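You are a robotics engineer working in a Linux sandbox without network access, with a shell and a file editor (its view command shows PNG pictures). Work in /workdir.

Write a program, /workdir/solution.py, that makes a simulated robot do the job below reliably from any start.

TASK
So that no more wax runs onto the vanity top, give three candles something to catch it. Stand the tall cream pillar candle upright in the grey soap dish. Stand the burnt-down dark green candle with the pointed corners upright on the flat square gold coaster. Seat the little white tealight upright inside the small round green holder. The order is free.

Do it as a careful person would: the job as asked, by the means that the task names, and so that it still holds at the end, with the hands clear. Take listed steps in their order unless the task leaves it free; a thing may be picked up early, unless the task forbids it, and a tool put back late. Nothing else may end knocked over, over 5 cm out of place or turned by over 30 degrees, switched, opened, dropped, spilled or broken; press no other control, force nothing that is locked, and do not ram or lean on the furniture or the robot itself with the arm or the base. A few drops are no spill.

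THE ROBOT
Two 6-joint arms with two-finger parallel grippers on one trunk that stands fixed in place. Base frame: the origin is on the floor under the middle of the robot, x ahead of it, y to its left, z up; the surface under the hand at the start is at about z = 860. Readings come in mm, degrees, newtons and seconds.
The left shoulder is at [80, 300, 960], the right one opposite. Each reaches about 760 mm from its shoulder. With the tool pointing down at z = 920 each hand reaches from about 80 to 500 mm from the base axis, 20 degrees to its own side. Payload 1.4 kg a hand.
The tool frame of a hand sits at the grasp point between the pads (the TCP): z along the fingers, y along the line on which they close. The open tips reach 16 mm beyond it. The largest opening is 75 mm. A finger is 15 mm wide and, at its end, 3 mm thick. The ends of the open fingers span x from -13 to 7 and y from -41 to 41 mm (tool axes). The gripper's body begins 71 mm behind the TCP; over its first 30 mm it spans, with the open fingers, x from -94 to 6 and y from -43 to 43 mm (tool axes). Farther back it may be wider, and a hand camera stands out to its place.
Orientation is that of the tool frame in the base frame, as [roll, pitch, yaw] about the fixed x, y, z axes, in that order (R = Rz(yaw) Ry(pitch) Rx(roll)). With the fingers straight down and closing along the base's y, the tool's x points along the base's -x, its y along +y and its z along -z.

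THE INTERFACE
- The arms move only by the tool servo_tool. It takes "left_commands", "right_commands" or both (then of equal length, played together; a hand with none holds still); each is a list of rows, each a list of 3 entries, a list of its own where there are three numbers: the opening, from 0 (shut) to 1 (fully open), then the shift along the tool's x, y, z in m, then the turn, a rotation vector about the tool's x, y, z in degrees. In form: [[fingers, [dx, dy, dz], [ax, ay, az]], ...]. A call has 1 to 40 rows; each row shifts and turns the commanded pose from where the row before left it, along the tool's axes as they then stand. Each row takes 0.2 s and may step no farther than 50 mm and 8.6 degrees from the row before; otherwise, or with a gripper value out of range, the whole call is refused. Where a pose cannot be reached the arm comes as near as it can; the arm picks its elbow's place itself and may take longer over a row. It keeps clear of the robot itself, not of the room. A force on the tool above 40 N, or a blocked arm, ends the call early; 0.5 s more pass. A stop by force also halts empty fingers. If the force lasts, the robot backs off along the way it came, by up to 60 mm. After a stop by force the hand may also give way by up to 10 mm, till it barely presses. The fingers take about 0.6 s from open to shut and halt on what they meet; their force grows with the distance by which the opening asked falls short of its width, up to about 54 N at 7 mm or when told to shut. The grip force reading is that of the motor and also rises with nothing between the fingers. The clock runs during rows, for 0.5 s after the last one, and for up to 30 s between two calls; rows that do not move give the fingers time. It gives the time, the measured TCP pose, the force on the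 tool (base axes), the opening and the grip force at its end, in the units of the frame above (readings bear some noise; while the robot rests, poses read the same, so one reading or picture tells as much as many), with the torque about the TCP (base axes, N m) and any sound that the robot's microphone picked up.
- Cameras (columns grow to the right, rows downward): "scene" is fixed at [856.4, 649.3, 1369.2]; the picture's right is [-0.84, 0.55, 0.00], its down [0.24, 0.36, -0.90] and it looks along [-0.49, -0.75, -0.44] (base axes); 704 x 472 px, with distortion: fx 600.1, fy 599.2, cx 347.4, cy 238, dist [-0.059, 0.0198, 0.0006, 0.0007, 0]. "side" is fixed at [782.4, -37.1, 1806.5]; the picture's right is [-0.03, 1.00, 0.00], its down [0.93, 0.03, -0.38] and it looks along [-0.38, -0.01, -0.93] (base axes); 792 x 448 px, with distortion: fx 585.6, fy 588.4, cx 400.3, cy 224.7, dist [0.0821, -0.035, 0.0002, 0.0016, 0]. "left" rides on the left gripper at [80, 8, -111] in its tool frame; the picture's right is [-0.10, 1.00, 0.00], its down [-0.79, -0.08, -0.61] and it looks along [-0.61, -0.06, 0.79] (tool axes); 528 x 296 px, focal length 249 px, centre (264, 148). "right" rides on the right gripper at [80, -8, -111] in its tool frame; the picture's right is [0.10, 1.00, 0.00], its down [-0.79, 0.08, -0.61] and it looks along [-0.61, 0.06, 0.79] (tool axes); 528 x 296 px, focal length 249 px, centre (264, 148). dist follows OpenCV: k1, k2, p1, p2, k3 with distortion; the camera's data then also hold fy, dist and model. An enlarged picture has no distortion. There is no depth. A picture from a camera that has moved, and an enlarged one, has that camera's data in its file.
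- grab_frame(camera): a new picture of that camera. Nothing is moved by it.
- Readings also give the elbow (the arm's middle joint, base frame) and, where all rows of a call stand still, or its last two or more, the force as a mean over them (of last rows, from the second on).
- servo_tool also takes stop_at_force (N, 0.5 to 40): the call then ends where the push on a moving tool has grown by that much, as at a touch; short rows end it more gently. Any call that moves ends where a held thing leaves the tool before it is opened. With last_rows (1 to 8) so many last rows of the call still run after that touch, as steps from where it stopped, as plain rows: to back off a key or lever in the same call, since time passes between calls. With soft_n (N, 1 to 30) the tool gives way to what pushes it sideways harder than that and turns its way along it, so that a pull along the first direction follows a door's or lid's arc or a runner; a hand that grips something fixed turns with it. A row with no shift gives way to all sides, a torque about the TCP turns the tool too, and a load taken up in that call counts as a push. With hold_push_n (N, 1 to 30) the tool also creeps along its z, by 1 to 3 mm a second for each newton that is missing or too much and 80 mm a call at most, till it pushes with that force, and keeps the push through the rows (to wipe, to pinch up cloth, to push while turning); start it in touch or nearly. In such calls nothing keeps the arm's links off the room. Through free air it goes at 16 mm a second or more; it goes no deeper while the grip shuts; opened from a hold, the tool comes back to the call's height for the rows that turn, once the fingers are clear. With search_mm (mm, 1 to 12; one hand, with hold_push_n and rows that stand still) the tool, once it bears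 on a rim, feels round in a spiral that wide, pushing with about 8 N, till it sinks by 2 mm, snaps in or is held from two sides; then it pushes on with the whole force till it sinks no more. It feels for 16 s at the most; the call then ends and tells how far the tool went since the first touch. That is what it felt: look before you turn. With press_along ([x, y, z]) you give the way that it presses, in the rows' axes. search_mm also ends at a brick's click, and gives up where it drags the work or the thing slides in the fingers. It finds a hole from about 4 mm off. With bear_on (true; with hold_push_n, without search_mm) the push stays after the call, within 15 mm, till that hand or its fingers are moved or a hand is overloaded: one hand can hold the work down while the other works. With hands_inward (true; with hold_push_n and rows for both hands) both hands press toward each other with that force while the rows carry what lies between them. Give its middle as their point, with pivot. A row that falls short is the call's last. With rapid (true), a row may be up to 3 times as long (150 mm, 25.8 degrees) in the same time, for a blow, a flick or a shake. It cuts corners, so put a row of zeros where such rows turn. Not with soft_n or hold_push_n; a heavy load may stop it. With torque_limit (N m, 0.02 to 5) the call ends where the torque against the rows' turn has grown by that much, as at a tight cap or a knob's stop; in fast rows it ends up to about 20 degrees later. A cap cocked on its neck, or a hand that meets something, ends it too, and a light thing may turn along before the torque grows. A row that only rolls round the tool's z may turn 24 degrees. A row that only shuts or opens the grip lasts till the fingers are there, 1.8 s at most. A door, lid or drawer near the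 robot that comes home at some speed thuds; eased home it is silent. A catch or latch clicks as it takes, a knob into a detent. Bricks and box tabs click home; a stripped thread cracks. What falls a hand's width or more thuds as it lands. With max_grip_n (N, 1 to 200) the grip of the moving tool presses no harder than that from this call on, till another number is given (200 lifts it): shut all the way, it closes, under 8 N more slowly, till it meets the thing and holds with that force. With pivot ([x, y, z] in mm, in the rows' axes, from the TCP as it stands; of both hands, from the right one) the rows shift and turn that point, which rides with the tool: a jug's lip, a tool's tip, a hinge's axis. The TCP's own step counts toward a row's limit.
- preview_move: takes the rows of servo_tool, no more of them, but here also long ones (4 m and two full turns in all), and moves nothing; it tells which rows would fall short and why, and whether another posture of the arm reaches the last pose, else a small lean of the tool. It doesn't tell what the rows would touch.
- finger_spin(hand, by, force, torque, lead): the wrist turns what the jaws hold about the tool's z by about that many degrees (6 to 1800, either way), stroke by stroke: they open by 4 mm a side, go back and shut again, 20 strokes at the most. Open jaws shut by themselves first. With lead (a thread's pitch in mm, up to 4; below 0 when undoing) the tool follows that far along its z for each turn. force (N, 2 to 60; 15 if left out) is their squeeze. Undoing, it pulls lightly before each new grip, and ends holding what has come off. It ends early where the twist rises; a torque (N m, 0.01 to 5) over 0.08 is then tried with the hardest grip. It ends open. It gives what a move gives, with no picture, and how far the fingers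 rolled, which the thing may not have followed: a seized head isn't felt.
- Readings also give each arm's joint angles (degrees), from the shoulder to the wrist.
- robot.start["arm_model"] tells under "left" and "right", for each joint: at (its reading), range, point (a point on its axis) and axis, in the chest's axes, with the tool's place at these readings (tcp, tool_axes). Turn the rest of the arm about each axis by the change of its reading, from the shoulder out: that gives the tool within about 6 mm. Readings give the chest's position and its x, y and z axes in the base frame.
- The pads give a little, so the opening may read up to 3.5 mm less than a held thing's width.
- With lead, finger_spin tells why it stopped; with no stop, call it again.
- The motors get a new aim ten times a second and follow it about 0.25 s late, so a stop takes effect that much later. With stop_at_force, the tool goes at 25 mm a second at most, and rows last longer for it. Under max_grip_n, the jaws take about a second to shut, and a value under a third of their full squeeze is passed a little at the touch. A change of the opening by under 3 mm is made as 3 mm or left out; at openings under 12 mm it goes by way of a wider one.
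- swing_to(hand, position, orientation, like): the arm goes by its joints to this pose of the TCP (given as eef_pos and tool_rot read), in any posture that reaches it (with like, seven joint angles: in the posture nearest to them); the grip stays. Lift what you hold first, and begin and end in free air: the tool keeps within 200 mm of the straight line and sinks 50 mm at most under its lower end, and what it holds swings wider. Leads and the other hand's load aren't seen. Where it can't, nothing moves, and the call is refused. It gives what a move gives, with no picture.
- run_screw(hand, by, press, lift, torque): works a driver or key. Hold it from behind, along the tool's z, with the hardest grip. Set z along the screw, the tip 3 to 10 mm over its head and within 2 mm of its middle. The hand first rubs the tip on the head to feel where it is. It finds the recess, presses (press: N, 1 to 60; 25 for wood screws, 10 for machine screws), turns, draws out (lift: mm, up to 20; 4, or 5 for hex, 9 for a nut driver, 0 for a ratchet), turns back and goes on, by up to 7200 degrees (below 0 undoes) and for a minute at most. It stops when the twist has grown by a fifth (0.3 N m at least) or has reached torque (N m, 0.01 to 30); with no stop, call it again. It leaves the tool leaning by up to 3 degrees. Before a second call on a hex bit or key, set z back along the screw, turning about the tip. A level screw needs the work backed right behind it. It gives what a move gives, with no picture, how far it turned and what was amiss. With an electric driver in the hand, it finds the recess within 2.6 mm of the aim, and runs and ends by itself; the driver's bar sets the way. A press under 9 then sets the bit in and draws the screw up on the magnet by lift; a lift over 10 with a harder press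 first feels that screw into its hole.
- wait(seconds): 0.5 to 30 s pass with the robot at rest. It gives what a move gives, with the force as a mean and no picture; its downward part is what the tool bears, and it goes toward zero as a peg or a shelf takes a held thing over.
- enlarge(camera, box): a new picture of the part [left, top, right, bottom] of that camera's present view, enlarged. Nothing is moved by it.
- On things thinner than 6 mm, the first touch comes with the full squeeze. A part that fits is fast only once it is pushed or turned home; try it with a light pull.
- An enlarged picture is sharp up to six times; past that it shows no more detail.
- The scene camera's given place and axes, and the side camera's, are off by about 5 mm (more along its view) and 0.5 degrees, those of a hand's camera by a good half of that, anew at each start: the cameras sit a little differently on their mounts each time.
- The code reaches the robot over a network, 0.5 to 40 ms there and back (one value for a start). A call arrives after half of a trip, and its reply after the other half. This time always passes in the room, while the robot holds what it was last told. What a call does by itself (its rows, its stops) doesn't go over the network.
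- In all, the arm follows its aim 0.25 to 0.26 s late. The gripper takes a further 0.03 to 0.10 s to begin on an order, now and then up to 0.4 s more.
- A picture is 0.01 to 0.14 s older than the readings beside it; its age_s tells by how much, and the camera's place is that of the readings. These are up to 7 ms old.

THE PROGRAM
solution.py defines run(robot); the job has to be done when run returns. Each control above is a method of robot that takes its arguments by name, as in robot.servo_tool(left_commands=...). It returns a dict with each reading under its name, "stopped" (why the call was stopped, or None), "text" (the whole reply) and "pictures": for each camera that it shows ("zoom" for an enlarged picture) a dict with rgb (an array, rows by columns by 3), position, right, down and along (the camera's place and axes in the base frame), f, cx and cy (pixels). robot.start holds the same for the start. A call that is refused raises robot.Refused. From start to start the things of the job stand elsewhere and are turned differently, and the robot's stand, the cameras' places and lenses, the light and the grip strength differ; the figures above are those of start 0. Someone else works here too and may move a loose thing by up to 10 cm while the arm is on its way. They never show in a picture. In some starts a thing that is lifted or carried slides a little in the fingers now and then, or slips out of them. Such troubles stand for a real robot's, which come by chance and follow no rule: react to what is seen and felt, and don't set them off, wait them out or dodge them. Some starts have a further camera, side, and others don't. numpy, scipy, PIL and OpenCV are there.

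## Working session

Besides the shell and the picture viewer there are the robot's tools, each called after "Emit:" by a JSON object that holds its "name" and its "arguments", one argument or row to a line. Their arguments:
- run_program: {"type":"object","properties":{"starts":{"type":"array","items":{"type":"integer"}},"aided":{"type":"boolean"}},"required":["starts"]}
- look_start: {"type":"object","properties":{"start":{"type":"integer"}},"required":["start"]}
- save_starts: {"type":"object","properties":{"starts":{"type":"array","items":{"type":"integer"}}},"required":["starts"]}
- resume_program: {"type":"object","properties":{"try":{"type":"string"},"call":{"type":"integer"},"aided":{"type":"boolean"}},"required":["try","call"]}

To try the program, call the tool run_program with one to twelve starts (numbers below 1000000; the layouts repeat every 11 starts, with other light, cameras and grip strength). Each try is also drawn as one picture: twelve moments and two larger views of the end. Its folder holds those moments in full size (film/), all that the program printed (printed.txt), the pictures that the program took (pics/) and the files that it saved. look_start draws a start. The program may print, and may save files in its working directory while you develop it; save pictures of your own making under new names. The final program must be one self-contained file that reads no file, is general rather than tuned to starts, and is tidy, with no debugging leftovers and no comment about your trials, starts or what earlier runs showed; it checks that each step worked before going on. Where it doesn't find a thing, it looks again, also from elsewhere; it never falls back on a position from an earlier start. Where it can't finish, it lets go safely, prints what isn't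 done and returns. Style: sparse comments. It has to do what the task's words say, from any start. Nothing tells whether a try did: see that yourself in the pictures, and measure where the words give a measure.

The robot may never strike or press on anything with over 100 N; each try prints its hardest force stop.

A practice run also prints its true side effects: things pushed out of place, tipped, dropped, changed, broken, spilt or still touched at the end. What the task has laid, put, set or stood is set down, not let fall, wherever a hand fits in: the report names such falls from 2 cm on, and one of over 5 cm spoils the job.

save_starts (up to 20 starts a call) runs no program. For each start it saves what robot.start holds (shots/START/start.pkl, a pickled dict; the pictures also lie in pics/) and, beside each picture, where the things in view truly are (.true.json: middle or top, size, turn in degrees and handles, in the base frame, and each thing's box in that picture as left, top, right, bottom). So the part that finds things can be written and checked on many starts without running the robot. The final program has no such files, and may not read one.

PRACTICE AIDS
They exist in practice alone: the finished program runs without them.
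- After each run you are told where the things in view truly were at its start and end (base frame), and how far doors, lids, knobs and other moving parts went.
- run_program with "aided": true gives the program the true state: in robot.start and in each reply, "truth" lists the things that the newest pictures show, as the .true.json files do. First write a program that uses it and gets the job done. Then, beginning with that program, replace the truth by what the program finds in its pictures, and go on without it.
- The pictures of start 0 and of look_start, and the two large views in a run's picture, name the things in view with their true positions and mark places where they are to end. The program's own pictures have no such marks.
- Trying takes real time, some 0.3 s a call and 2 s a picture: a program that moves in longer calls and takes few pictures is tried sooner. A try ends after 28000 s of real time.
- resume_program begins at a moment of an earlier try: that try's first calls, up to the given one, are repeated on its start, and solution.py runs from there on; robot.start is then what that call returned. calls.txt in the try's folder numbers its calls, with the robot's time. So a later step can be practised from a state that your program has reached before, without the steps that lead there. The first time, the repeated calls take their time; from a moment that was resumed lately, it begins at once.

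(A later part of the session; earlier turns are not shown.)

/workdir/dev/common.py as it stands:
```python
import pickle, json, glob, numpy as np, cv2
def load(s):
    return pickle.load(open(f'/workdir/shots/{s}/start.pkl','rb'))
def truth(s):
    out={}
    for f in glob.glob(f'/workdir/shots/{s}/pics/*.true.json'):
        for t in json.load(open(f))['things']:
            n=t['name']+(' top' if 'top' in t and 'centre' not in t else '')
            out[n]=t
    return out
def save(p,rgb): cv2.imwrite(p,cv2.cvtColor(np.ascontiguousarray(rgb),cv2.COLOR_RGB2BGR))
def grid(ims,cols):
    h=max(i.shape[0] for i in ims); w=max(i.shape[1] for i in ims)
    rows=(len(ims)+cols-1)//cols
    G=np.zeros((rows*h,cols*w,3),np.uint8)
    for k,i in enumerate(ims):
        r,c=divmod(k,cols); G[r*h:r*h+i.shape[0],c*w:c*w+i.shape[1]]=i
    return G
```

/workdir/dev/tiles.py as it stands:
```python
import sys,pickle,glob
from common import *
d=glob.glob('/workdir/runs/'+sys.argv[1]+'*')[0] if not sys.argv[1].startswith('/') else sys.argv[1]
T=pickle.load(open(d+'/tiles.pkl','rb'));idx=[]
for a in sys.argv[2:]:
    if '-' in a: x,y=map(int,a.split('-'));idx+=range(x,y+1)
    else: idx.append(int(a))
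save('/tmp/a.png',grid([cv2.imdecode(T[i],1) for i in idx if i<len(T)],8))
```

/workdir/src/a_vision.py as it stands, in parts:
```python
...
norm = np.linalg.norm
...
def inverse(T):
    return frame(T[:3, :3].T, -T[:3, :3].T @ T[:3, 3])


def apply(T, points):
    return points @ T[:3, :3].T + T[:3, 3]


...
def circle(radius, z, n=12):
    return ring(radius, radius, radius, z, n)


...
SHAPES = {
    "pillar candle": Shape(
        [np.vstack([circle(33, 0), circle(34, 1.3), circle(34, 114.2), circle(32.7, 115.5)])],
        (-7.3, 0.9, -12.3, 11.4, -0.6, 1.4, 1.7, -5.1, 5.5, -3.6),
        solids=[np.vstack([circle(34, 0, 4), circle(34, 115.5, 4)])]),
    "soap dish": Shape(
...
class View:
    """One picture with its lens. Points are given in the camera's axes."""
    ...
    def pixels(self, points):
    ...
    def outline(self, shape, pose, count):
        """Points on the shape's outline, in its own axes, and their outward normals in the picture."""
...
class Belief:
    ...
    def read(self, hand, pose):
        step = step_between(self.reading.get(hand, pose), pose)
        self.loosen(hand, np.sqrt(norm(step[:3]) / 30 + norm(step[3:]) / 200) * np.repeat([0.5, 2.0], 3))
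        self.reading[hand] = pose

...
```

```bash
cd /workdir/dev; python tiles.py 008_start2 83 85 87 89 90 92 98 189-193 195 197 199 201; cat kin.py
```

```text
import numpy as np
from scipy.spatial.transform import Rotation as Rot
from scipy.optimize import least_squares
class Kin:
    def __init__(s,m,chest):
        s.at=np.array(m['at']);s.rng=np.array(m['range']);s.pt=np.array(m['point'])+chest;s.ax=np.array(m['axis'])
        s.tcp=np.array(m['tcp'])+chest;s.R=np.array(m['tool_axes']).T
    def fk(s,q):
        R=np.eye(3);t=np.zeros(3)
        for i in range(7):
            Ri=Rot.from_rotvec(s.ax[i]*np.radians(q[i]-s.at[i])).as_matrix()
            t=t+R@(s.pt[i]-Ri@s.pt[i]);R=R@Ri
        return R@s.tcp+t,R@s.R
    def ik(s,p,R,q0=None):
        idx=[0,1,3,4,5,6]
        q=s.at.copy() if q0 is None else np.array(q0,float)
        def f(x):
            q[idx]=x;pp,RR=s.fk(q)
            return np.r_[pp-p,200*Rot.from_matrix(RR@R.T).as_rotvec()]
        r=least_squares(f,q[idx],bounds=(s.rng[idx,0],s.rng[idx,1]))
        q[idx]=r.x
        return q,np.linalg.norm(r.fun)
def tool(az,tilt):
    return Rot.from_euler('z',az,degrees=True).as_matrix()@Rot.from_euler('y',-tilt,degrees=True).as_matrix()@np.diag([-1.,1,-1])
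```

View /tmp/a.png

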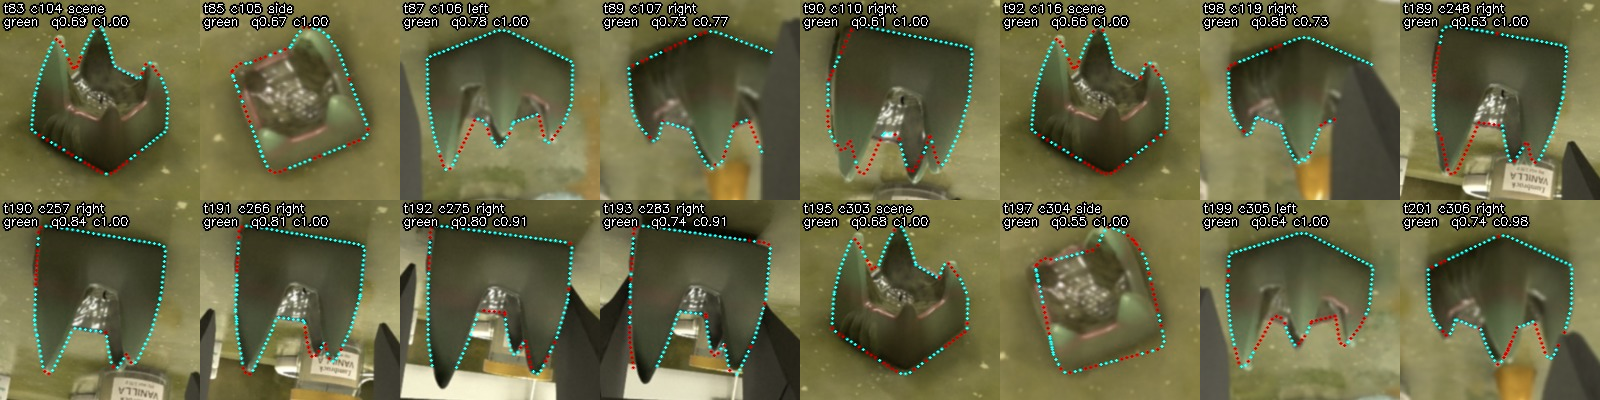

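```bash
cd /workdir/runs/008_start5; cat printed.txt; n=$(grep -n TROUBLE trace.txt | head -1 | cut -d: -f1); sed -n "$((n-16)),$((n+32))p" trace.txt | cut -c1-215; grep -c MOVED trace.txt; grep -h 'MOVED\|FAIL' ../008_start[035]/trace.txt | cut -c1-150
```

```text
the left arm stopped: stopped in row 1 (left hand): the held thing left the tool; the commanded pose is now the measured one
Done: the pillar candle on the soap dish
Done: the green candle on the coaster
Done: the tealight on the holder
calls 314 pics 139 clock 265.7 cpu 73
  c45 44s mv l n5 at [618.3 158.7 954.2] miss [ 0.3  1.4 -0.2 -1.3  0.3 -7.1] lead [ 9.3 -1.7 26.6] gap 63.4 50.7 F [11.8, -3.3, -0.6]
  c46 45s mv l n2 at [617.8 158.6 954.6] miss [ 0.4  1.5 -0.2 -1.8  0.2 -6.7] lead [10.1 -1.9 30.8] gap 63.4 50.7 F [0.4, 0.0, -4.6]
  c47 46s mv l n2 at [619.1 159.  957.6] miss [ 0.3  1.1 -0.1 -0.5  0.6 -3.7] lead [11.3 -2.  34.9] gap 63.4 51.1 F [-0.2, -0.1, -6.5]
  c48 46s mv l n1 at [618.9 158.8 958.3] miss [ 0.   1.1 -0.2 -0.7  0.4 -3.1] lead [11.6 -2.3 37.1] gap 63.4 50.8 F [-0.3, -0.4, -5.2]
  c49 48s mv l n1 at [621.9 158.7 970.4] miss [-0.4 -0.2  0.2  2.2  0.3  9. ] lead [12.  -2.6 39. ] gap 63.4 51.1 F [9.9, -3.2, -1.7]
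  c50 49s mv l n2 at [621.  158.9 968.1] miss [-0.4 -0.4  0.2  1.3  0.5  6.6] lead [10.7 -2.7 33.6] gap 63.4 51.0 F [14.7, -3.1, 1.1]
  c51 50s mv l n2 at [620.4 158.  967.6] miss [-0.3 -0.4  0.2  0.7 -0.4  6.1] lead [10.  -3.  29.7] gap 63.4 50.9 F [8.2, -2.6, 0.8]
   t47 c52 see soap d scene q0.92 c1.00 k0.7 ok  [438.6 317.3 859.6] yaw171 lean0.1 d0.1 err [ 4.6 -1.7 -0.4] tilt 0 
   t48 c52 see pillar scene q0.99 c0.86 k0.8 ok MOVED [617.2 159.9 860.5] yaw1 lean0.4 d32.4 err [ 4.8 -2.4 -0. ] tilt 0 
   t49 c53 see soap d side  q1.00 c1.00 k0.9 ok  [438.5 317.2 859.5] yaw171 lean0.1 d0.1 err [ 4.5 -1.8 -0.5] tilt 0 
   t50 c54 see pillar left  q0.96 c0.64 k0.9 ok  [616.3 159.8 861.1] yaw1 lean0.4 d0.0 err [ 3.9 -2.4  0.6] tilt 0 H [-0.1  0.7  1.   2.3 -6.1 -2. ]
   t51 c55 see soap d right q0.63 c1.00 k0.8 ok MOVED [439.2 319.1 859.5] yaw177 lean0.1 d2.0 err [ 5.1  0.1 -0.5] tilt 0 H [-0.3 -3.4  4.9 -6.3 -3.3 -4.5]
   t52 c55 see pillar right q0.79 c0.78 k0.5 ok  [616.4 160.  861.3] yaw1 lean0.3 d0.3 err [ 4.1 -2.1  0.8] tilt 0 H [-0.3 -3.4  4.9 -6.3 -3.4 -4.5]
# carry left pillar candle
  c56 53s mv l n2 at [620.4 159.7 998.3] miss [-0.3 -1.5  0.1  1.7  0.5 10.7] lead [10.1 -2.8 25.7] gap 58.2 0.1 F [-9.8, 3.5, -5.4]
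   TEXT ["left joints allow a turn about the tool's z of: [120.0, -120.0]", 'stopped in row 1 (left hand): the held thing left the tool; the commanded pose is now the measured one']
# TROUBLE the left arm stopped: stopped in row 1 (left hand): the held thing left the tool; the commanded pose is now the measured one
# clear pillar candle True
  c58 55s mv l n3 at [ 626.5  157.8 1007.8] miss [0.  0.  0.  0.  0.1 0.1] lead [0. 0. 0.] gap 74.9 0.0 F [1.7, -0.5, 1.0]
# withdraw left pillar candle
  c59 56s mv l n3 at [ 602.3  163.8 1007.9] miss [ 0.2  0.7 -0.   1.7 -0.5 -4.9] lead [ 0.  -0.1 -0.1] gap 74.9 0.0 F [6.0, -1.9, 2.2]
  c60 58s mv l n3 at [ 574.4  170.7 1014.7] miss [ 0.1  0.5 -0.  -0.4 -0.1 -3.1] lead [-1.   0.2  2.8] gap 74.9 0.0 F [10.1, -2.4, 4.3]
  c61 59s mv l n3 at [ 549.   176.2 1023.2] miss [ 0.1  0.3 -0.1  0.1 -1.1  0.4] lead [-0.8  0.3  4.7] gap 74.9 0.0 F [7.2, -1.6, 2.7]
  c62 60s mv l n3 at [ 549.1  176.4 1023. ] miss [ 0.1  0.3 -0.1  0.2 -0.9  0.2] lead [-0.8  0.3  4.7] gap 74.9 0.1 F [4.8, -1.3, 1.3]
# park left
  c63 62s mv l n10 at [ 302.6  329.5 1067.3] miss [-0.   0.2  0.1  2.6 -0.5 -2.7] lead [0. 0. 0.] gap 74.9 0.0 F [1.3, -3.1, -1.5]
# find ['soap dish', 'pillar candle']
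   t53 c64 see soap d scene q0.92 c1.00 k0.7 ok  [438.4 317.3 859.5] yaw172 lean0.2 d1.8 err [ 4.4 -1.7 -0.5] tilt 0 
   t54 c64 see pillar scene q1.00 c1.00 k0.9 ok  [620.6 154.1 860. ] yaw-7 lean0.0 d10.8 err [ 4.5 -2.9  0.5] tilt 0 
   t55 c65 see soap d side  q1.00 c1.00 k1.0 ok  [438.6 317.3 859.5] yaw171 lean0.2 d0.0 err [ 4.5 -1.7 -0.5] tilt 0 
   t56 c65 see pillar side  q1.00 c1.00 k0.9 ok  [620.7 154.6 860.2] yaw-7 lean0.0 d0.6 err [ 4.7 -2.4  0.7] tilt 0 
   t57 c66 see soap d left  q1.00 c0.61 k1.0 ok  [438.4 317.6 859.5] yaw171 lean0.2 d0.3 err [ 4.4 -1.4 -0.5] tilt 0 H [ 0.1  0.1  0.5 -0.2 -5.7 -3.8]
   t58 c66 see pillar left  q0.94 c1.00 k1.0 ok  [620.5 154.7 860.2] yaw-5 lean0.0 d0.2 err [ 4.5 -2.3  0.7] tilt 0 H [ 0.3 -0.1  0.7  0.8 -5.3 -4. ]
   t59 c67 see soap d right q0.60 c1.00 k0.8 ok  [438.1 317.4 859.5] yaw171 lean0.2 d0.2 err [ 4.1 -1.6 -0.5] tilt 0 H [-0.2 -3.4  5.  -6.8 -2.9 -4.4]
   t60 c67 see pillar right q0.91 c0.76 k0.7 ok  [620.4 154.7 860.3] yaw-5 lean0.0 d0.1 err [ 4.4 -2.3  0.8] tilt 0 H [-0.3 -3.3  5.  -6.8 -3.3 -4.6]
# done? green candle False [140.9 -60.3  -1.5] lean 0.1
# find ('coaster', 'green candle')
   t61 c68 see coaste scene q0.98 c0.80 k0.7 ok  [ 543.7 -173.1  859.5] yaw90 lean0.1 d0.1 err [ 3.7 -3.1 -0.5] tilt 0 
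   t62 c68 see green  scene q0.76 c0.81 k0.7 ok  [603.8 -32.2 859.9] yaw-0 lean0.1 d0.2 err [ 3.8 -1.7 -0.1] tilt 0 
   t63 c69 see coaste side  q1.00 c1.00 k1.0 ok  [ 543.7 -173.3  859.5] yaw90 lean0.1 d0.2 err [ 3.7 -3.3 -0.5] tilt 0 
   t64 c69 see green  side  q0.75 c1.00 k0.7 ok  [603.7 -32.6 859.9] yaw-0 lean0.1 d0.3 err [ 3.7 -2.1 -0.1] tilt 0 
   t65 c70 see coaste left  q0.99 c1.00 k0.9 ok  [ 543.7 -173.2  859.5] yaw90 lean0.1 d0.0 err [ 3.7 -3.2 -0.5] tilt 0 H [ 0.4 -0.1  0.7  1.2 -5.1 -4.2]
   t66 c70 see green  left  q0.86 c0.69 k0.9 ok  [603.7 -32.6 859.8] yaw-0 lean0.1 d0.0 err [ 3.7 -2.  -0.2] tilt 0 H [ 0.4 -0.2  0.7  1.3 -5.1 -4.1]
   t67 c71 see coaste right q1.00 c1.00 k1.0 ok  [ 543.2 -173.1  859.5] yaw90 lean0.1 d0.6 err [ 3.2 -3.1 -0.5] tilt 0 H [-0.2 -3.3  5.  -6.8 -3.  -5.2]
   t68 c71 see green  right q0.80 c1.00 k0.8 ok  [603.2 -32.5 859.8] yaw-0 lean0.1 d0.1 err [ 3.2 -2.  -0.2] tilt 0 H [-0.2 -3.3  5.  -6.7 -3.  -5.2]
# approach green candle
# plan right 2.214818168069403 42
  c72 71s mv r n14 at [539.1 -39.4 955.8] miss [-0.2 -0.3  0.   0.9 -4.4 -0. ] lead [0. 0. 0.] gap 74.9 0.2 F [-9.2, -6.3, -3.0]
   t69 c73 see pillar right q0.91 c1.00 k0.8 ok  [618.6 154.9 860.3] yaw-6 lean0.0 d1.5 err [ 2.6 -2.1  0.8] tilt 0 H [-2.1 -0.8  6.6 -4.7  1.4 -2.6]
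14
   t23 c16 see tealig left  q0.98 c1.00 k0.9 ok MOVED [ 468.  -285.8  860.1] yaw36 lean0.1 d1.6 err [-2.   1.2  0.6] tilt 0 H [ 0.2 -0.1  3.4  4.7  0.
   t24 c16 see holder left  q0.82 c0.61 k1.0 ok MOVED [551.4 -83.4 860.5] yaw-27 lean0.1 d2.5 err [-0.6 -2.4  0.5] tilt 0 H [ 0.2 -0.1  3.4  4.7  0.5 
   t25 c17 see pillar right q0.40 c0.57 k0.6 FAIL  [651.   69.5 860.2] yaw3 lean0.0 d0.0 err [-1.   0.4  0.7] tilt 0 
   t41 c23 see holder left  q0.92 c0.74 k1.0 ok MOVED [553.9 -82.1 860.8] yaw11 lean0.1 d1.9 err [ 1.9 -1.2  0.8] tilt 0 H [-0.4  0.5  3.5  4.   0.6 -
   t43 c29 see pillar left  q0.61 c1.00 k0.6 ok MOVED [654.3  69.8 860.2] yaw25 lean0.1 d1.6 err [2.3 0.8 0.7] tilt 0 H [-0.6  0.1  3.8  4.6  1.3 -5.5
   t45 c35 see pillar left  q0.01 c0.53 k0.1 FAIL  [653.3  70.1 860.2] yaw20 lean0.1 d0.0 err [1.3 1.1 0.7] tilt 0 
   t48 c38 see pillar left  q0.01 c0.59 k0.1 FAIL  [652.7  70.5 860.2] yaw20 lean0.1 d0.0 err [0.8 1.6 0.7] tilt 0 
   t49 c39 see pillar right q0.35 c0.45 k0.5 FAIL  [652.7  70.5 860.2] yaw20 lean0.1 d0.0 err [0.8 1.6 0.7] tilt 0 
   t95 c104 see pillar right q0.92 c0.78 k0.8 ok MOVED [529.2 163.5 869.8] yaw-6 lean0.0 d2.3 err [ 2.2 -0.5  0.3] tilt 0 H [ 0.4  0.1  0.5  4.2 -2.3 
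   t104 c112 see green  right q0.66 c1.00 k0.9 ok MOVED [648.7 -75.  859.8] yaw-7 lean0.1 d53.9 err [ 5.5  1.5 -0.2] tilt 0 H [ 0.3 -0.2  0.7  1.7 -2.
   t108 c119 see green  side  q0.54 c1.00 k0.7 FAIL  [646.9 -74.6 859.8] yaw-6 lean0.1 d0.0 err [ 3.7  2.  -0.2] tilt 0 
   t137 c171 see coaste left  q0.44 c0.59 k0.0 FAIL  [ 593.7 -268.5  859.6] yaw90 lean0.2 d0.0 err [ 3.7  1.5 -0.4] tilt 0 
   t169 c203 see coaste left  q0.48 c0.57 k0.0 FAIL  [ 593.8 -268.6  859.6] yaw90 lean0.3 d0.0 err [ 3.8  1.4 -0.4] tilt 0 
   t179 c215 see coaste left  q0.67 c0.56 k0.0 ok MOVED [ 599.8 -268.4  859.6] yaw90 lean0.3 d6.0 err [ 9.8  1.6 -0.4] tilt 0 H [ 0.  -0.1  3.3  2.1  
   t183 c217 see holder scene q0.48 c1.00 k1.0 FAIL  [554.9 -80.1 860.8] yaw6 lean0.1 d0.0 err [2.9 0.9 0.8] tilt 0 
   t187 c219 see holder left  q0.79 c0.99 k1.0 ok MOVED [556.3 -81.3 860.8] yaw-23 lean0.1 d2.5 err [ 4.3 -0.3  0.8] tilt 0 H [ 0.  -0.1  3.3  2.4  3.
   t199 c241 see holder scene q0.54 c1.00 k1.0 FAIL  [555.6 -79.5 861. ] yaw-31 lean0.1 d0.0 err [3.6 1.5 1. ] tilt 0 
   t206 c252 see holder scene q0.73 c0.79 k1.0 ok MOVED [555.3 -79.  861. ] yaw-58 lean0.2 d0.6 err [3.3 2.  1. ] tilt 0 
   t217 c270 see holder scene q0.73 c0.79 k1.0 ok MOVED [554.7 -79.2 861. ] yaw-72 lean0.2 d0.3 err [2.7 1.7 1. ] tilt 0 
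   t220 c271 see tealig left  q0.79 c0.35 k0.2 ok MOVED [556.4 -77.8 895. ] yaw59 lean2.8 d3.2 err [ 4.6 -0.2 -2.5] tilt 1 H [ 0.1 -0.   3.2  2.8  4.1
   t223 c278 see holder scene q0.73 c0.79 k1.0 ok MOVED [554.7 -79.1 861. ] yaw-102 lean0.3 d0.3 err [2.7 1.8 1. ] tilt 0 
   t228 c287 see holder scene q0.75 c0.78 k1.0 ok MOVED [554.5 -79.8 861. ] yaw-127 lean0.3 d0.4 err [2.5 1.1 1. ] tilt 0 
   t234 c294 see holder scene q0.71 c0.79 k1.0 ok MOVED [554.7 -79.6 861. ] yaw-162 lean0.3 d0.4 err [2.7 1.4 1. ] tilt 0 
   t248 c316 see holder scene q0.42 c1.00 k1.0 FAIL  [554.8 -80.2 861. ] yaw-160 lean0.3 d0.0 err [2.8 0.7 1. ] tilt 0 
   t253 c318 see tealig left  q0.78 c0.69 k0.8 ok MOVED [549.9 -71.5 868.8] yaw46 lean0.5 d7.7 err [-2.2  7.5  1.3] tilt 0 H [ 0.  -0.1  3.2  3.   3.1
   t254 c319 see holder right q0.86 c0.78 k1.0 ok MOVED [565.7 -79.4 861.1] yaw-114 lean0.3 d10.9 err [13.7  1.5  1.1] tilt 0 H [ 1.8 -0.2  0.4  2.6  
   t4 c10 see green  scene q0.22 c1.00 k0.4 FAIL  [414.2 109.8 860. ] yaw-116 lean0.0 d0.0 err [-187.1   92.5   -0. ] tilt 0 
   t5 c11 see green  scene q0.21 c1.00 k0.4 FAIL  [414.4 109.5 860. ] yaw-25 lean0.0 d0.0 err [-186.3   90.2    0. ] tilt 0 
   t9 c16 see green  side  q0.62 c1.00 k0.7 FAIL  [603.6  18.4 860. ] yaw179 lean0.0 d0.0 err [ 3.6  1.9 -0. ] tilt 0 
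   t10 c17 see green  side  q0.58 c1.00 k0.8 FAIL  [605.   19.6 860. ] yaw-1 lean0.0 d0.0 err [ 5.   0.1 -0. ] tilt 0 
   t19 c21 see green  side  q0.55 c1.00 k0.8 FAIL  [597.1  29.3 860. ] yaw0 lean0.0 d0.0 err [-2.8  9.8  0. ] tilt 0 
   t23 c22 see pillar left  q0.93 c0.72 k0.9 ok MOVED [615.3 235.2 860.2] yaw18 lean0.1 d8.7 err [-1.8  5.2  0.7] tilt 0 H [ 1.9  1.3 -1.5  3.1 -0.   
   t29 c23 see pillar right q0.30 c0.41 k0.7 FAIL  [619.  231.1 860.2] yaw16 lean0.0 d0.0 err [2.  1.1 0.7] tilt 0 
   t30 c23 see soap d right q0.67 c1.00 k0.9 ok MOVED [437.8 389.1 859.5] yaw52 lean0.0 d53.6 err [25.8 49.1 -0.5] tilt 0 H [ 0.3 -0.7 -0.5  1.1 -0.2 
   t34 c23 see holder right q0.88 c1.00 k1.0 ok MOVED [411.2 122.  860.7] yaw28 lean0.1 d6.6 err [1.2 8.  0.7] tilt 0 H [-0.6 -0.5 -2.   3.6 -5.1  5. 
   t35 c24 see soap d scene q0.73 c1.00 k0.9 ok MOVED [413.3 342.8 859.5] yaw60 lean0.1 d23.4 err [ 1.3  2.8 -0.5] tilt 0 
   t41 c27 see soap d right q0.67 c1.00 k0.8 ok MOVED [411.8 356.6 859.5] yaw61 lean0.1 d14.1 err [-0.2 16.6 -0.5] tilt 0 H [-0.5 -0.5 -1.9  3.  -4.  
   t42 c27 see pillar right q0.66 c0.40 k0.7 ok MOVED [620.4 243.5 860.2] yaw31 lean0.0 d12.5 err [ 3.4 13.5  0.7] tilt 0 H [-0.4 -0.5 -1.9  3.1 -3.8 
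   t43 c29 see green  left  q0.47 c1.00 k0.8 FAIL  [599.1  22.5 860.1] yaw3 lean0.0 d0.0 err [-0.8  3.   0.1] tilt 0 
   t44 c31 see pillar left  q0.31 c1.00 k0.9 FAIL  [620.4 243.5 860.2] yaw31 lean0.0 d0.0 err [ 3.4 13.5  0.7] tilt 0 
   t45 c32 see pillar scene q0.94 c1.00 k0.8 ok MOVED [618.2 231.1 860.2] yaw28 lean0.0 d12.6 err [1.2 1.1 0.7] tilt 0 
   t47 c34 see pillar left  q0.37 c1.00 k0.9 FAIL  [618.1 231.3 860.2] yaw28 lean0.0 d0.0 err [1.1 1.3 0.7] tilt 0 
   t48 c35 see pillar right q0.55 c0.40 k0.4 FAIL  [618.1 231.3 860.2] yaw28 lean0.0 d0.0 err [1.1 1.3 0.7] tilt 0 
   t49 c39 see pillar left  q0.50 c0.81 k0.9 FAIL  [618.1 231.3 860.2] yaw28 lean0.0 d0.0 err [1.1 1.3 0.7] tilt 0 
   t52 c42 see pillar left  q0.39 c0.81 k0.9 FAIL  [618.  231.3 860.2] yaw28 lean0.0 d0.0 err [1.  1.3 0.7] tilt 0 
   t53 c43 see pillar right q0.51 c0.40 k0.4 FAIL  [618.  231.3 860.2] yaw28 lean0.0 d0.0 err [1.  1.3 0.7] tilt 0 
   t57 c64 see soap d scene q0.81 c1.00 k0.8 ok MOVED [415.1 342.1 859.4] yaw60 lean0.1 d14.3 err [ 3.1  2.1 -0.6] tilt 0 
   t61 c67 see soap d right q0.71 c1.00 k0.8 ok MOVED [413.8 355.1 859.4] yaw61 lean0.1 d13.2 err [ 1.8 15.1 -0.6] tilt 0 H [-0.2 -0.5 -1.7  3.5 -2.7 
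   t63 c77 see soap d scene q0.86 c0.76 k0.8 ok MOVED [415.7 341.6 859.4] yaw59 lean0.1 d12.0 err [ 3.7  1.6 -0.6] tilt 0 
   t92 c115 see pillar left  q0.94 c0.66 k0.9 ok MOVED [412.2 342.3 869.4] yaw85 lean0.1 d6.3 err [-0.9  3.1 -0.1] tilt 0 H [ 2.5  2.  -0.9 -2.2  2.6 
   t107 c136 see green  right q0.81 c0.97 k0.9 ok MOVED [603.5  22.3 863.5] yaw0 lean5.2 d4.7 err [-0.2 -0.3  3.4] tilt 1 H [-0.4 -0.  -2.   0.9 -2.  
   t146 c185 see green  right q0.74 c1.00 k0.8 ok MOVED [ 537.7 -121.3  862.3] yaw-0 lean1.4 d7.7 err [-5.2 -0.1  0.4] tilt 0 H [-0.4  0.4 -1.8  0.2 -
   t151 c188 see holder left  q0.58 c1.00 k1.0 ok MOVED [414.1 116.  860.8] yaw45 lean0.2 d0.6 err [4.1 2.  0.8] tilt 0 H [ 2.5  0.9 -1.2 -2.5  3.5  9
   t153 c189 see holder right q0.79 c1.00 k1.0 ok MOVED [409.4 120.4 860.8] yaw11 lean0.2 d6.8 err [-0.6  6.4  0.8] tilt 0 H [-0.5  0.2 -1.7  1.5 -2.2
   t154 c189 see tealig right q0.68 c1.00 k1.0 ok MOVED [430.9  11.2 860. ] yaw-25 lean0.2 d5.5 err [-2.1  2.3  0.5] tilt 0 H [-0.3  0.3 -1.8  1.2 -1.
   t162 c212 see holder scene q0.75 c1.00 k1.0 ok MOVED [413.2 114.7 860.8] yaw30 lean0.2 d9.1 err [3.2 0.7 0.8] tilt 0 
   t163 c212 see tealig scene q0.20 c0.47 k0.2 FAIL  [418.4  12.6 886.2] yaw-42 lean0.6 d0.0 err [-5.5 -1.3  0.7] tilt 0 
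   t166 c215 see holder right q0.85 c1.00 k0.9 ok MOVED [403.9 115.3 860.8] yaw76 lean0.2 d9.4 err [-6.1  1.2  0.8] tilt 0 H [-0.6  0.1 -2.4  2.3 -5. 
   t168 c221 see holder scene q0.58 c0.89 k1.0 ok MOVED [412.7 114.2 860.8] yaw88 lean0.2 d8.8 err [2.7 0.2 0.8] tilt 0 
   t169 c221 see tealig scene q0.27 c0.44 k0.1 FAIL  [404.6 116.5 904.2] yaw-31 lean0.2 d0.0 err [-5.5  1.5  0.7] tilt 2 
   t172 c223 see holder right q0.71 c1.00 k0.9 ok MOVED [406.3 116.8 860.8] yaw119 lean0.2 d7.2 err [-3.7  2.8  0.8] tilt 0 H [-0.6  0.  -2.2  2.4 -5.
   t173 c223 see tealig right q0.59 c0.54 k0.2 ok MOVED [406.4 117.9 900.1] yaw-32 lean1.9 d5.9 err [-3.6  3.2 -1.4] tilt 1 H [-0.6  0.  -2.2  2.4 -5.
   t174 c229 see holder scene q0.74 c0.79 k0.9 ok MOVED [412.8 113.5 860.8] yaw67 lean0.2 d7.4 err [ 2.9 -0.5  0.8] tilt 0 
   t175 c229 see tealig scene q0.36 c0.56 k0.2 FAIL  [406. 117. 893.] yaw-32 lean0.1 d0.0 err [-4.   3.  -1.5] tilt 2 
   t178 c231 see holder right q0.86 c0.78 k1.0 ok MOVED [410.3 120.2 860.8] yaw73 lean0.2 d6.9 err [0.3 6.2 0.8] tilt 0 H [-0.4 -0.1 -1.7  2.8 -2.7  3
   t180 c237 see holder scene q0.74 c0.79 k0.9 ok MOVED [413.1 114.2 860.8] yaw42 lean0.2 d8.3 err [3.1 0.2 0.8] tilt 0 
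   t184 c239 see holder right q0.79 c0.78 k0.9 ok MOVED [413.9 121.5 860.8] yaw72 lean0.2 d7.2 err [3.9 7.5 0.8] tilt 0 H [-0.2 -0.2 -1.2  2.7 -0.4  4
   t185 c239 see tealig right q0.73 c0.49 k0.2 ok MOVED [412.4 121.3 893.4] yaw-31 lean2.3 d3.6 err [0.6 2.1 1.9] tilt 1 H [-0.2 -0.2 -1.2  2.7 -0.5  
   t186 c243 see holder scene q0.76 c0.79 k0.9 ok MOVED [413.1 114.  860.8] yaw64 lean0.2 d7.5 err [ 3.1 -0.   0.8] tilt 0 
   t190 c245 see holder right q0.79 c0.78 k0.9 ok MOVED [414.1 120.8 860.8] yaw66 lean0.2 d6.3 err [4.1 6.8 0.8] tilt 0 H [-0.1 -0.2 -1.2  2.9  0.3  5
   t197 c254 see tealig right q0.63 c0.53 k0.2 ok MOVED [415.5 120.3 893.8] yaw-30 lean1.9 d1.8 err [ 2.7  2.1 -0.7] tilt 2 H [ 0.2 -0.2 -1.2  3.2  0.
   t202 c260 see holder right q0.80 c0.78 k1.0 ok MOVED [414.  117.  860.9] yaw20 lean0.1 d2.2 err [4.  3.  0.9] tilt 0 H [ 0.2 -0.3 -1.2  3.5  0.8  5
   t206 c266 see holder left  q0.53 c0.86 k0.9 FAIL  [413.3 115.6 860.9] yaw13 lean0.1 d0.0 err [3.3 1.6 0.9] tilt 0 
   t208 c267 see holder right q0.73 c0.79 k0.9 ok MOVED [413.5 116.5 860.9] yaw-39 lean0.1 d1.0 err [3.5 2.5 0.9] tilt 0 H [ 0.2 -0.3 -1.2  3.8  0.8  
   t216 c278 see holder left  q0.55 c0.82 k0.8 ok MOVED [404.7 143.5 860.9] yaw-33 lean0.1 d29.2 err [-5.4 29.5  0.9] tilt 0 H [ 0.7  3.2  0.4 -0.5 12
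   t217 c278 see tealig left  q0.55 c1.00 k0.8 ok MOVED [393.1 157.  868.1] yaw-31 lean1.4 d46.4 err [-15.9  44.2   0.6] tilt 0 H [ 0.2  4.3  1.  -0.7
   t218 c279 see holder right q0.76 c1.00 k1.0 ok MOVED [413.4 116.7 860.9] yaw2 lean0.1 d38.1 err [3.4 2.6 0.9] tilt 0 H [ 0.2 -0.3 -1.2  3.8  0.7  5
   t219 c279 see tealig right q0.62 c0.50 k0.9 ok MOVED [410.3 112.3 868.1] yaw-25 lean1.5 d47.8 err [ 1.3 -0.5  0.6] tilt 0 H [ 0.2 -0.3 -1.2  3.8  0
   t4 c10 see green  scene q0.45 c0.76 k0.6 FAIL  [612.9 -33.7 860. ] yaw-19 lean0.0 d0.0 err [12.4 -3.2 -0. ] tilt 0 
   t5 c11 see green  scene q0.27 c1.00 k0.4 FAIL  [385.5  86.4 860. ] yaw137 lean0.0 d0.0 err [-213.5  119.5   -0. ] tilt 0 
   t12 c17 see green  scene q0.48 c0.80 k0.6 FAIL  [599.7 -25.1 860. ] yaw0 lean0.0 d0.0 err [-0.3  5.4 -0. ] tilt 0 
   t21 c18 see holder side  q0.93 c1.00 k1.0 ok MOVED [379.4  86.5 859.9] yaw-27 lean0.1 d4.1 err [ 1.4 -2.6 -0.1] tilt 0 
   t28 c20 see soap d right q0.44 c0.89 k0.5 FAIL  [439.1 317.9 859.7] yaw171 lean0.1 d0.0 err [ 5.1 -1.  -0.3] tilt 0 
   t29 c20 see green  right q0.30 c0.98 k0.5 FAIL  [604.2 -32.2 859.9] yaw-0 lean0.1 d0.0 err [ 4.2 -1.7 -0.1] tilt 0 
   t48 c52 see pillar scene q0.99 c0.86 k0.8 ok MOVED [617.2 159.9 860.5] yaw1 lean0.4 d32.4 err [ 4.8 -2.4 -0. ] tilt 0 
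   t51 c55 see soap d right q0.63 c1.00 k0.8 ok MOVED [439.2 319.1 859.5] yaw177 lean0.1 d2.0 err [ 5.1  0.1 -0.5] tilt 0 H [-0.3 -3.4  4.9 -6.3 -3.3 
   t80 c106 see green  right q0.79 c0.95 k0.9 ok MOVED [589.2 -35.2 886.1] yaw-1 lean1.8 d4.9 err [-3.3 -2.5  1. ] tilt 3 H [-3.4 -0.5  7.  -3.2 -0.1 
   t120 c150 see coaste right q0.18 c0.57 k0.0 FAIL  [ 539.6 -171.9  859.4] yaw90 lean0.2 d0.0 err [-0.4 -1.9 -0.6] tilt 0 
   t122 c151 see holder scene q0.80 c1.00 k1.0 ok MOVED [376.5  86.8 860.9] yaw-78 lean0.2 d1.1 err [-1.5 -2.2  0.9] tilt 0 
   t137 c174 see holder scene q0.62 c1.00 k1.0 ok MOVED [377.6  87.5 860.9] yaw-101 lean0.2 d0.4 err [-0.4 -1.5  0.9] tilt 0 
   t139 c175 see holder side  q0.37 c0.46 k0.4 FAIL  [377.7  87.5 860.9] yaw-101 lean0.2 d0.0 err [-0.4 -1.5  0.9] tilt 0 
   t142 c177 see holder right q0.68 c1.00 k1.0 ok MOVED [378.3  88.5 860.9] yaw-56 lean0.1 d1.1 err [ 0.3 -0.5  0.9] tilt 0 H [-0.6 -3.2  4.9 -6.4 -2.
   t148 c183 see holder right q0.76 c1.00 k1.0 ok MOVED [377.7  88.9 860.9] yaw-18 lean0.1 d0.9 err [-0.3 -0.2  0.9] tilt 0 H [-0.6 -3.4  4.9 -5.3 -1.
   t154 c192 see holder right q0.72 c0.76 k1.0 ok MOVED [377.9  89.2 860.9] yaw14 lean0.1 d1.4 err [-0.1  0.2  0.9] tilt 0 H [-0.5 -3.4  4.9 -5.2 -0.9
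   t164 c204 see holder left  q0.82 c0.71 k1.0 ok MOVED [377.4  88.3 860.9] yaw-24 lean0.1 d0.2 err [-0.6 -0.8  0.9] tilt 0 H [-0.7  1.1  0.9  4.2 -5.
   t178 c213 see holder right q0.75 c0.76 k0.9 ok MOVED [377.5  89.3 860.9] yaw15 lean0.1 d1.0 err [-0.4  0.3  0.9] tilt 0 H [-0.1 -3.6  5.  -3.5  1.4
   t181 c218 see tealig scene q0.57 c0.41 k0.2 FAIL  [378.4  89.5 883.4] yaw1 lean0.1 d0.0 err [-0.6 -0.5 -1.1] tilt 0 
   t188 c229 see holder scene q0.76 c1.00 k1.0 ok MOVED [377.6  89.1 860.9] yaw34 lean0.1 d0.7 err [-0.4  0.2  0.9] tilt 0 
   t195 c232 see tealig right q0.69 c0.53 k0.9 ok MOVED [377.5  85.9 868.4] yaw2 lean0.5 d4.8 err [-1.6 -4.   0.9] tilt 0 H [-0.  -3.7  5.1 -2.9  1.9 
   t206 c248 see pillar left  q0.57 c1.00 k0.9 ok MOVED [618.8 157.7 860.3] yaw27 lean0.0 d2.1 err [2.8 0.7 0.8] tilt 0 H [-0.  -0.1  1.   3.9 -3.2 -5
   t237 c308 see pillar left  q0.48 c0.99 k0.8 FAIL  [453.8 320.2 868.4] yaw48 lean3.8 d0.0 err [14.8  0.9 -1.3] tilt 0 
```

```bash
cd /workdir; ls runs/008_start3/pics | head -14; ls runs/008_start3/pics | wc -l; grep -c 'grab_frame\|enlarge' runs/008_start3/calls.txt; cat runs/008_start3/pics/$(ls runs/008_start3/pics | grep json | sed -n 12p); echo; cat dev/shapefit.py dev/common.py; cat dev/sf4.py | head -50
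```

```text
000_left.json
000_left.png
000_right.json
000_right.png
000_scene.json
000_scene.png
000_side.json
000_side.png
003_left.json
003_left.png
007_right.json
007_right.png
008_scene.json
008_scene.png
268
130
{"position": [717.3, 826.8, 1218.5], "right": [-0.8969, 0.4422, 0.0], "down": [0.1198, 0.243, -0.9626], "along": [-0.4257, -0.8634, -0.2709], "f": 2352.6, "cx": 992.6, "cy": 17.7, "age_s": 0.017}
from fit0 import *
import sys
np.set_printoptions(precision=2,suppress=True,linewidth=200)
def union_samples(cam,parts,spacing=4,extra=()):
    V=np.vstack(parts);uv=proj(cam,V);off=np.cumsum([0]+[len(p) for p in parts]);out=[]
    H=[cv2.convexHull(uv[a:b].astype(np.float32),returnPoints=False)[:,0]+a for a,b in zip(off,off[1:])]
    for m,i in enumerate(H):
        a=uv[i];b=np.roll(a,-1,0);L=np.linalg.norm(b-a,axis=1)+1e-9;c=np.r_[0,np.cumsum(L)]
        n=max(8,int(c[-1]/spacing));s=(np.arange(n)+.5)/n*c[-1];k=np.searchsorted(c,s)-1;t=((s-c[k])/L[k])
        d=(b-a)[k]/L[k][:,None];N=np.c_[d[:,1],-d[:,0]]
        if ((a[k]-a.mean(0))*N).sum()<0:N=-N
        q=a[k]+t[:,None]*(b-a)[k];keep=np.ones(n,bool)
        for m2,j in enumerate(H):
            if m2!=m and m not in extra and m2 not in extra:
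                keep&=np.array([cv2.pointPolygonTest(uv[j].astype(np.float32),(float(u),float(v)),True)<(-.5 if m2<m else .5) for u,v in q+N*.0])
        out.append((i[k][keep],np.roll(i,-1)[k][keep],t[keep],N[keep]))
    return [np.concatenate(z) for z in zip(*out)]
def fitshape(model,p0,psig,views,extra=(),show='/tmp/a.png',iters=(4,3,2,1.5,1,1,.8,.8),init=None,size=330,valid=None):
    # views: (pic, T(4x4), sig6)
    nv=len(views);p0=np.array(p0,float);x=np.r_[p0,np.zeros(6*nv)];n=len(p0)
    def P(x,j):
        pic,T,sg=views[j];y=x[n+6*j:n+6*j+6];R=Rot.from_rotvec(y[:3],degrees=True).as_matrix()@T[:3,:3]
        return [a@R.T+T[:3,3]+y[3:] for a in model(x[:n])]
    scale=[v[0]['f']/((v[1][:3,3]-v[0]['position'])@v[0]['along']) for v in views]
    imgs=[cv2.GaussianBlur(v[0]['rgb'].astype(np.float32),(0,0),max(.7,.25*s)) for v,s in zip(views,scale)]
    for j,(pic,T,sg) in enumerate(views):
        s=scale[j];parts=P(x,j);V=np.vstack(parts);i0,i1,t,N=union_samples(pic,parts,2*s,extra);uv=proj(pic,V[i0]*(1-t[:,None])+V[i1]*t[:,None])
        big=np.log(cv2.GaussianBlur(imgs[j],(0,0),s*.6)+12)
        r=np.arange(-(init or 18),(init or 18)+.1,1);D=np.stack(np.meshgrid(r,r),-1).reshape(-1,1,2)
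        q=uv+D*s;H,W=big.shape[:2];ok=(q[...,0]>2)&(q[...,0]<W-2)&(q[...,1]>2)&(q[...,1]<H-2)
        sc=(np.minimum(np.linalg.norm(samp(big,q+N*s*1.2)-samp(big,q-N*s*1.2),axis=-1),.5)*ok).sum(1);d=D[sc.argmax(),0]
        x[n+6*j+3:n+6*j+6]=d[0]*pic['right']+d[1]*pic['down']
    for L in iters:
        C=[]
        for j,(pic,T,sg) in enumerate(views):
            s=scale[j];parts=P(x,j);V=np.vstack(parts);i0,i1,t,N=union_samples(pic,parts,2*s,extra);X=V[i0]*(1-t[:,None])+V[i1]*t[:,None];uv=proj(pic,X)
            H,W=imgs[j].shape[:2];ok=(uv[:,0]>L*s)&(uv[:,0]<W-L*s)&(uv[:,1]>L*s)&(uv[:,1]<H-L*s)
            if valid is not None: V0=np.vstack(model(x[:n]));ok&=valid(V0[i0]*(1-t[:,None])+V0[i1]*t[:,None])
            tt=np.linspace(-L*s,L*s,41);q=uv[:,None]+tt[None,:,None]*N[:,None];h=max(.6,.25*s)
            g=np.linalg.norm(samp(imgs[j],q+h*N[:,None])-samp(imgs[j],q-h*N[:,None]),axis=-1);k=g.argmax(1)
            w=np.minimum(g.max(1)/15,1)*(k>0)*(k<40)*ok;C.append((i0,i1,t[:,None],N,uv+tt[k,None]*N,w))
        def rv(x,j):
            i0,i1,t,N,tg,w=C[j];V=np.vstack(P(x,j));return w*((proj(views[j][0],V[i0]*(1-t)+V[i1]*t)-tg)*N).sum(1)/scale[j]
        for it in range(3):
            A=np.diag(np.r_[1/np.array(psig,float)**2*np.ones(n),np.concatenate([1/np.array(v[2],float)**2 for v in views])]);b=-A@(x-np.r_[p0,np.zeros(6*nv)])
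            for j in range(nv):
                idx=np.r_[np.arange(n),n+6*j+np.arange(6)];r=rv(x,j);J=np.array([(rv(x+1e-3*np.eye(len(x))[i],j)-r)/1e-3 for i in idx]).T
                W_=1/(1+(r/(L*.3))**2)/.6**2;A[np.ix_(idx,idx)]+=J.T@(J*W_[:,None]);b[idx]-=J.T@(r*W_)
            x=x+np.linalg.solve(A,b)
    print('params',x[:n],'\n  sd',np.sqrt(np.diag(np.linalg.inv(A)))[:n])
    print('  med res',np.array([np.median(abs(rv(x,j)[C[j][5]>.5])) if (C[j][5]>.5).any() else -1 for j in range(nv)]))
    ims=[]
    for j,(pic,T,sg) in enumerate(views):
        im=pic['rgb'].copy();i0,i1,t,N,tg,w=C[j];V=np.vstack(P(x,j));uv=proj(pic,V[i0]*(1-t)+V[i1]*t)
        for u in uv: cv2.circle(im,tuple(np.round((u-.5)*16).astype(int)),20,(255,0,0),-1,cv2.LINE_AA,4)
        c=(uv.max(0)+uv.min(0))/2;r=(uv.max(0)-uv.min(0)).max()*.58
        ims.append(cv2.warpAffine(im,np.array([[size/2/r,0,size/2-c[0]*size/2/r],[0,size/2/r,size/2-c[1]*size/2/r]]),(size,size),flags=cv2.INTER_AREA))
    return x,ims
def Tof(t):
    T=np.eye(4);T[:3,:3]=Rot.from_euler('z',t['yaw'],degrees=True).as_matrix();T[:3,3]=[t['centre'][0],t['centre'][1],860];return T
def zooms(name,tags=None):
    V=[]
    for run,s in(('003',4),('005',19),('005',11)):
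        L=pickle.load(open(f'../runs/{run}_start{s}/log.pkl','rb'));T=truth(s)
        for e in L:
            if e['kind']=='zoom' and e['tag'] in (tags or [name]):
                fx=e['cam'] in('scene','side')
                V.append((e['pic'],Tof(T[name]),[.4,.4,.6,8,8,8] if fx else [2,2,2,10,10,10]))
    return V
import pickle, json, glob, numpy as np, cv2
def load(s):
    return pickle.load(open(f'/workdir/shots/{s}/start.pkl','rb'))
def truth(s):
    out={}
    for f in glob.glob(f'/workdir/shots/{s}/pics/*.true.json'):
        for t in json.load(open(f))['things']:
            n=t['name']+(' top' if 'top' in t and 'centre' not in t else '')
            out[n]=t
    return out
def save(p,rgb): cv2.imwrite(p,cv2.cvtColor(np.ascontiguousarray(rgb),cv2.COLOR_RGB2BGR))
def grid(ims,cols):
    h=max(i.shape[0] for i in ims); w=max(i.shape[1] for i in ims)
    rows=(len(ims)+cols-1)//cols
    G=np.zeros((rows*h,cols*w,3),np.uint8)
    for k,i in enumerate(ims):
        r,c=divmod(k,cols); G[r*h:r*h+i.shape[0],c*w:c*w+i.shape[1]]=i
    return G
from shapefit import *
for s in (19,11):
    L=pickle.load(open(f'../runs/005_start{s}/log.pkl','rb'))
    for e in L:
        if e['tag']=='finger' and e['kind']=='zoom':
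            h=e['cam'];p,R=pose(e['r'],h);c=dict(e['pic']);gap=e['r'][h+'_finger_gap']
            c['position']=R.T@(c['position']-p)
            for k in('right','down','along'):c[k]=R.T@c[k]
            g=cv2.GaussianBlur(c['rgb'].mean(2),(0,0),.7)<130
            lab,n=ndimage.label(g);out=[]
            for l in set(lab[-1])-{0}:
                ys,xs=np.nonzero(lab==l)
                if len(ys)<2000:continue
                y0=ys.min();u=xs[ys<=y0+3].mean()+.5
                d=c['along']+c['right']*(u-c['cx'])/c['f']+c['down']*(y0-c['cy'])/c['f']
                t=(7-c['position'][0])/d[0];out.append((c['position']+t*d)[1:])
            print(s,h,gap,np.array(out).ravel(),round(abs(out[0][0]-out[-1][0])-gap,2), c['along'] if gap>74 else '')
```

```bash
cd /workdir/dev; cat > obsv.py <<'E'
import sys,pickle,glob,json
from common import *
exec(open('/workdir/src/a_vision.py').read())
np.set_printoptions(precision=2,suppress=True,linewidth=200)
def pic(d,n):
    f=glob.glob(f'{d}/pics/{n:03d}_*.png')[0];p=json.load(open(f[:-3]+'json'));p['rgb']=cv2.imread(f)[...,::-1].copy();return p
def obs(name,pats=('008',)):
    out=[]
    for pat in pats:
      for d in sorted(glob.glob(f'/workdir/runs/{pat}*')):
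        try: O=pickle.load(open(d+'/obs.pkl','rb'))
        except Exception: continue
        for o in O:
            if o['name']==name: o['d']=d;out.append(o)
    return out
def crop(rgb,px,size,pts=()):
    c=(px.max(0)+px.min(0))/2;r=(px.max(0)-px.min(0)).max()*.6+3;k=size/2/r
    A=np.array([[k,0,size/2-c[0]*k+(k-1)/2],[0,k,size/2-c[1]*k+(k-1)/2]])
    im=cv2.warpAffine(np.ascontiguousarray(rgb),A,(size,size),flags=cv2.INTER_CUBIC)
    for u in pts: cv2.circle(im,tuple(np.round(((u-c)*k+size/2-.5)*16).astype(int)),14,(255,0,0),-1,cv2.LINE_AA,4)
    return im
if __name__=='__main__':
    name=sys.argv[1];O=obs(name,sys.argv[3:] or ('008',));print(len(O),O[0]['truth']);sh=SHAPES[name];ims=[];last=[]
    for o in O:
        e=inverse(o['rel'])[:3,3];u=e/norm(e)
        key=np.r_[u*10,np.log(norm(e))*3] if sh.period else np.r_[u[2]*14,np.log(norm(e))*3]
        if o['held'] or o['cover']<.9 or any(norm(key-k)<float(sys.argv[2]) for k in last): continue
        last.append(key);p=pic(o['d'],o['n']);v=View(o['cam'],p);px=v.pixels(apply(o['rel'],v.outline(sh,o['rel'],60)[0]))
        ims.append(crop((255*(p['rgb']/255)**.7).astype(np.uint8),px,320,px))
    print(len(ims));save('/tmp/a.png',grid(ims[:15],5))
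E
python obsv.py holder 1.0
```

```text
148 {'name': 'tealight holder', 'centre': [552.0, -81.0, 873.0], 'size': [60.0, 58.0, 26.0], 'yaw': 137.0, 'tilt': 0, 'foot_top_z': [860.0, 886.0]}Traceback (most recent call last):
  File "/workdir/dev/obsv.py", line 28, in <module>
    last.append(key);p=pic(o['d'],o['n']);v=View(o['cam'],p);px=v.pixels(apply(o['rel'],v.outline(sh,o['rel'],60)[0]))
                       ~~~^^^^^^^^^^^^^^^
  File "/workdir/dev/obsv.py", line 6, in pic
    f=glob.glob(f'{d}/pics/{n:03d}_*.png')[0];p=json.load(open(f[:-3]+'json'));p['rgb']=cv2.imread(f)[...,::-1].copy();return p
      ~~~~~~~~~~~~~~~~~~~~~~~~~~~~~~~~~~~~^^^
IndexError: list index out of range
```

View /tmp/a.png

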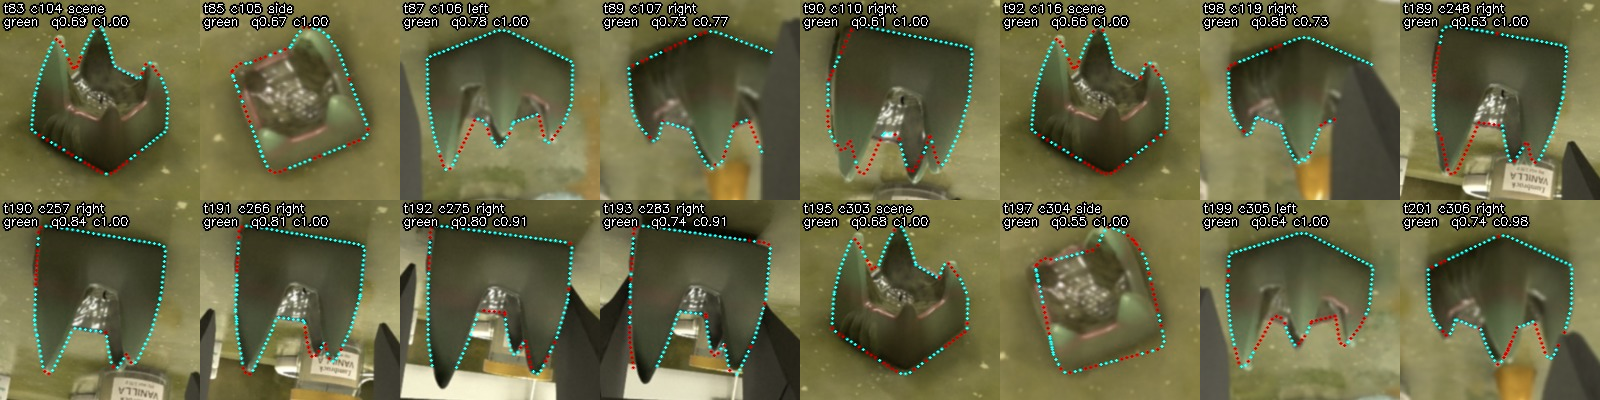

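```bash
cd /workdir/dev; python - <<'E'
s=open('obsv.py').read()
s=s.replace("""    f=glob.glob(f'{d}/pics/{n:03d}_*.png')[0];""","""    C=[int(l.split()[0]) for l in open(d+'/calls.txt') if 'grab_frame' in l or 'enlarge' in l]
    F=sorted(f for f in glob.glob(d+'/pics/*.png') if '/000_' not in f);assert len(F)==len(C),(len(F),len(C))
    f=F[C.index(n)];""")
open('obsv.py','w').write(s)
E
python obsv.py holder 1.0
```

```text
148 {'name': 'tealight holder', 'centre': [552.0, -81.0, 873.0], 'size': [60.0, 58.0, 26.0], 'yaw': 137.0, 'tilt': 0, 'foot_top_z': [860.0, 886.0]}
10
```

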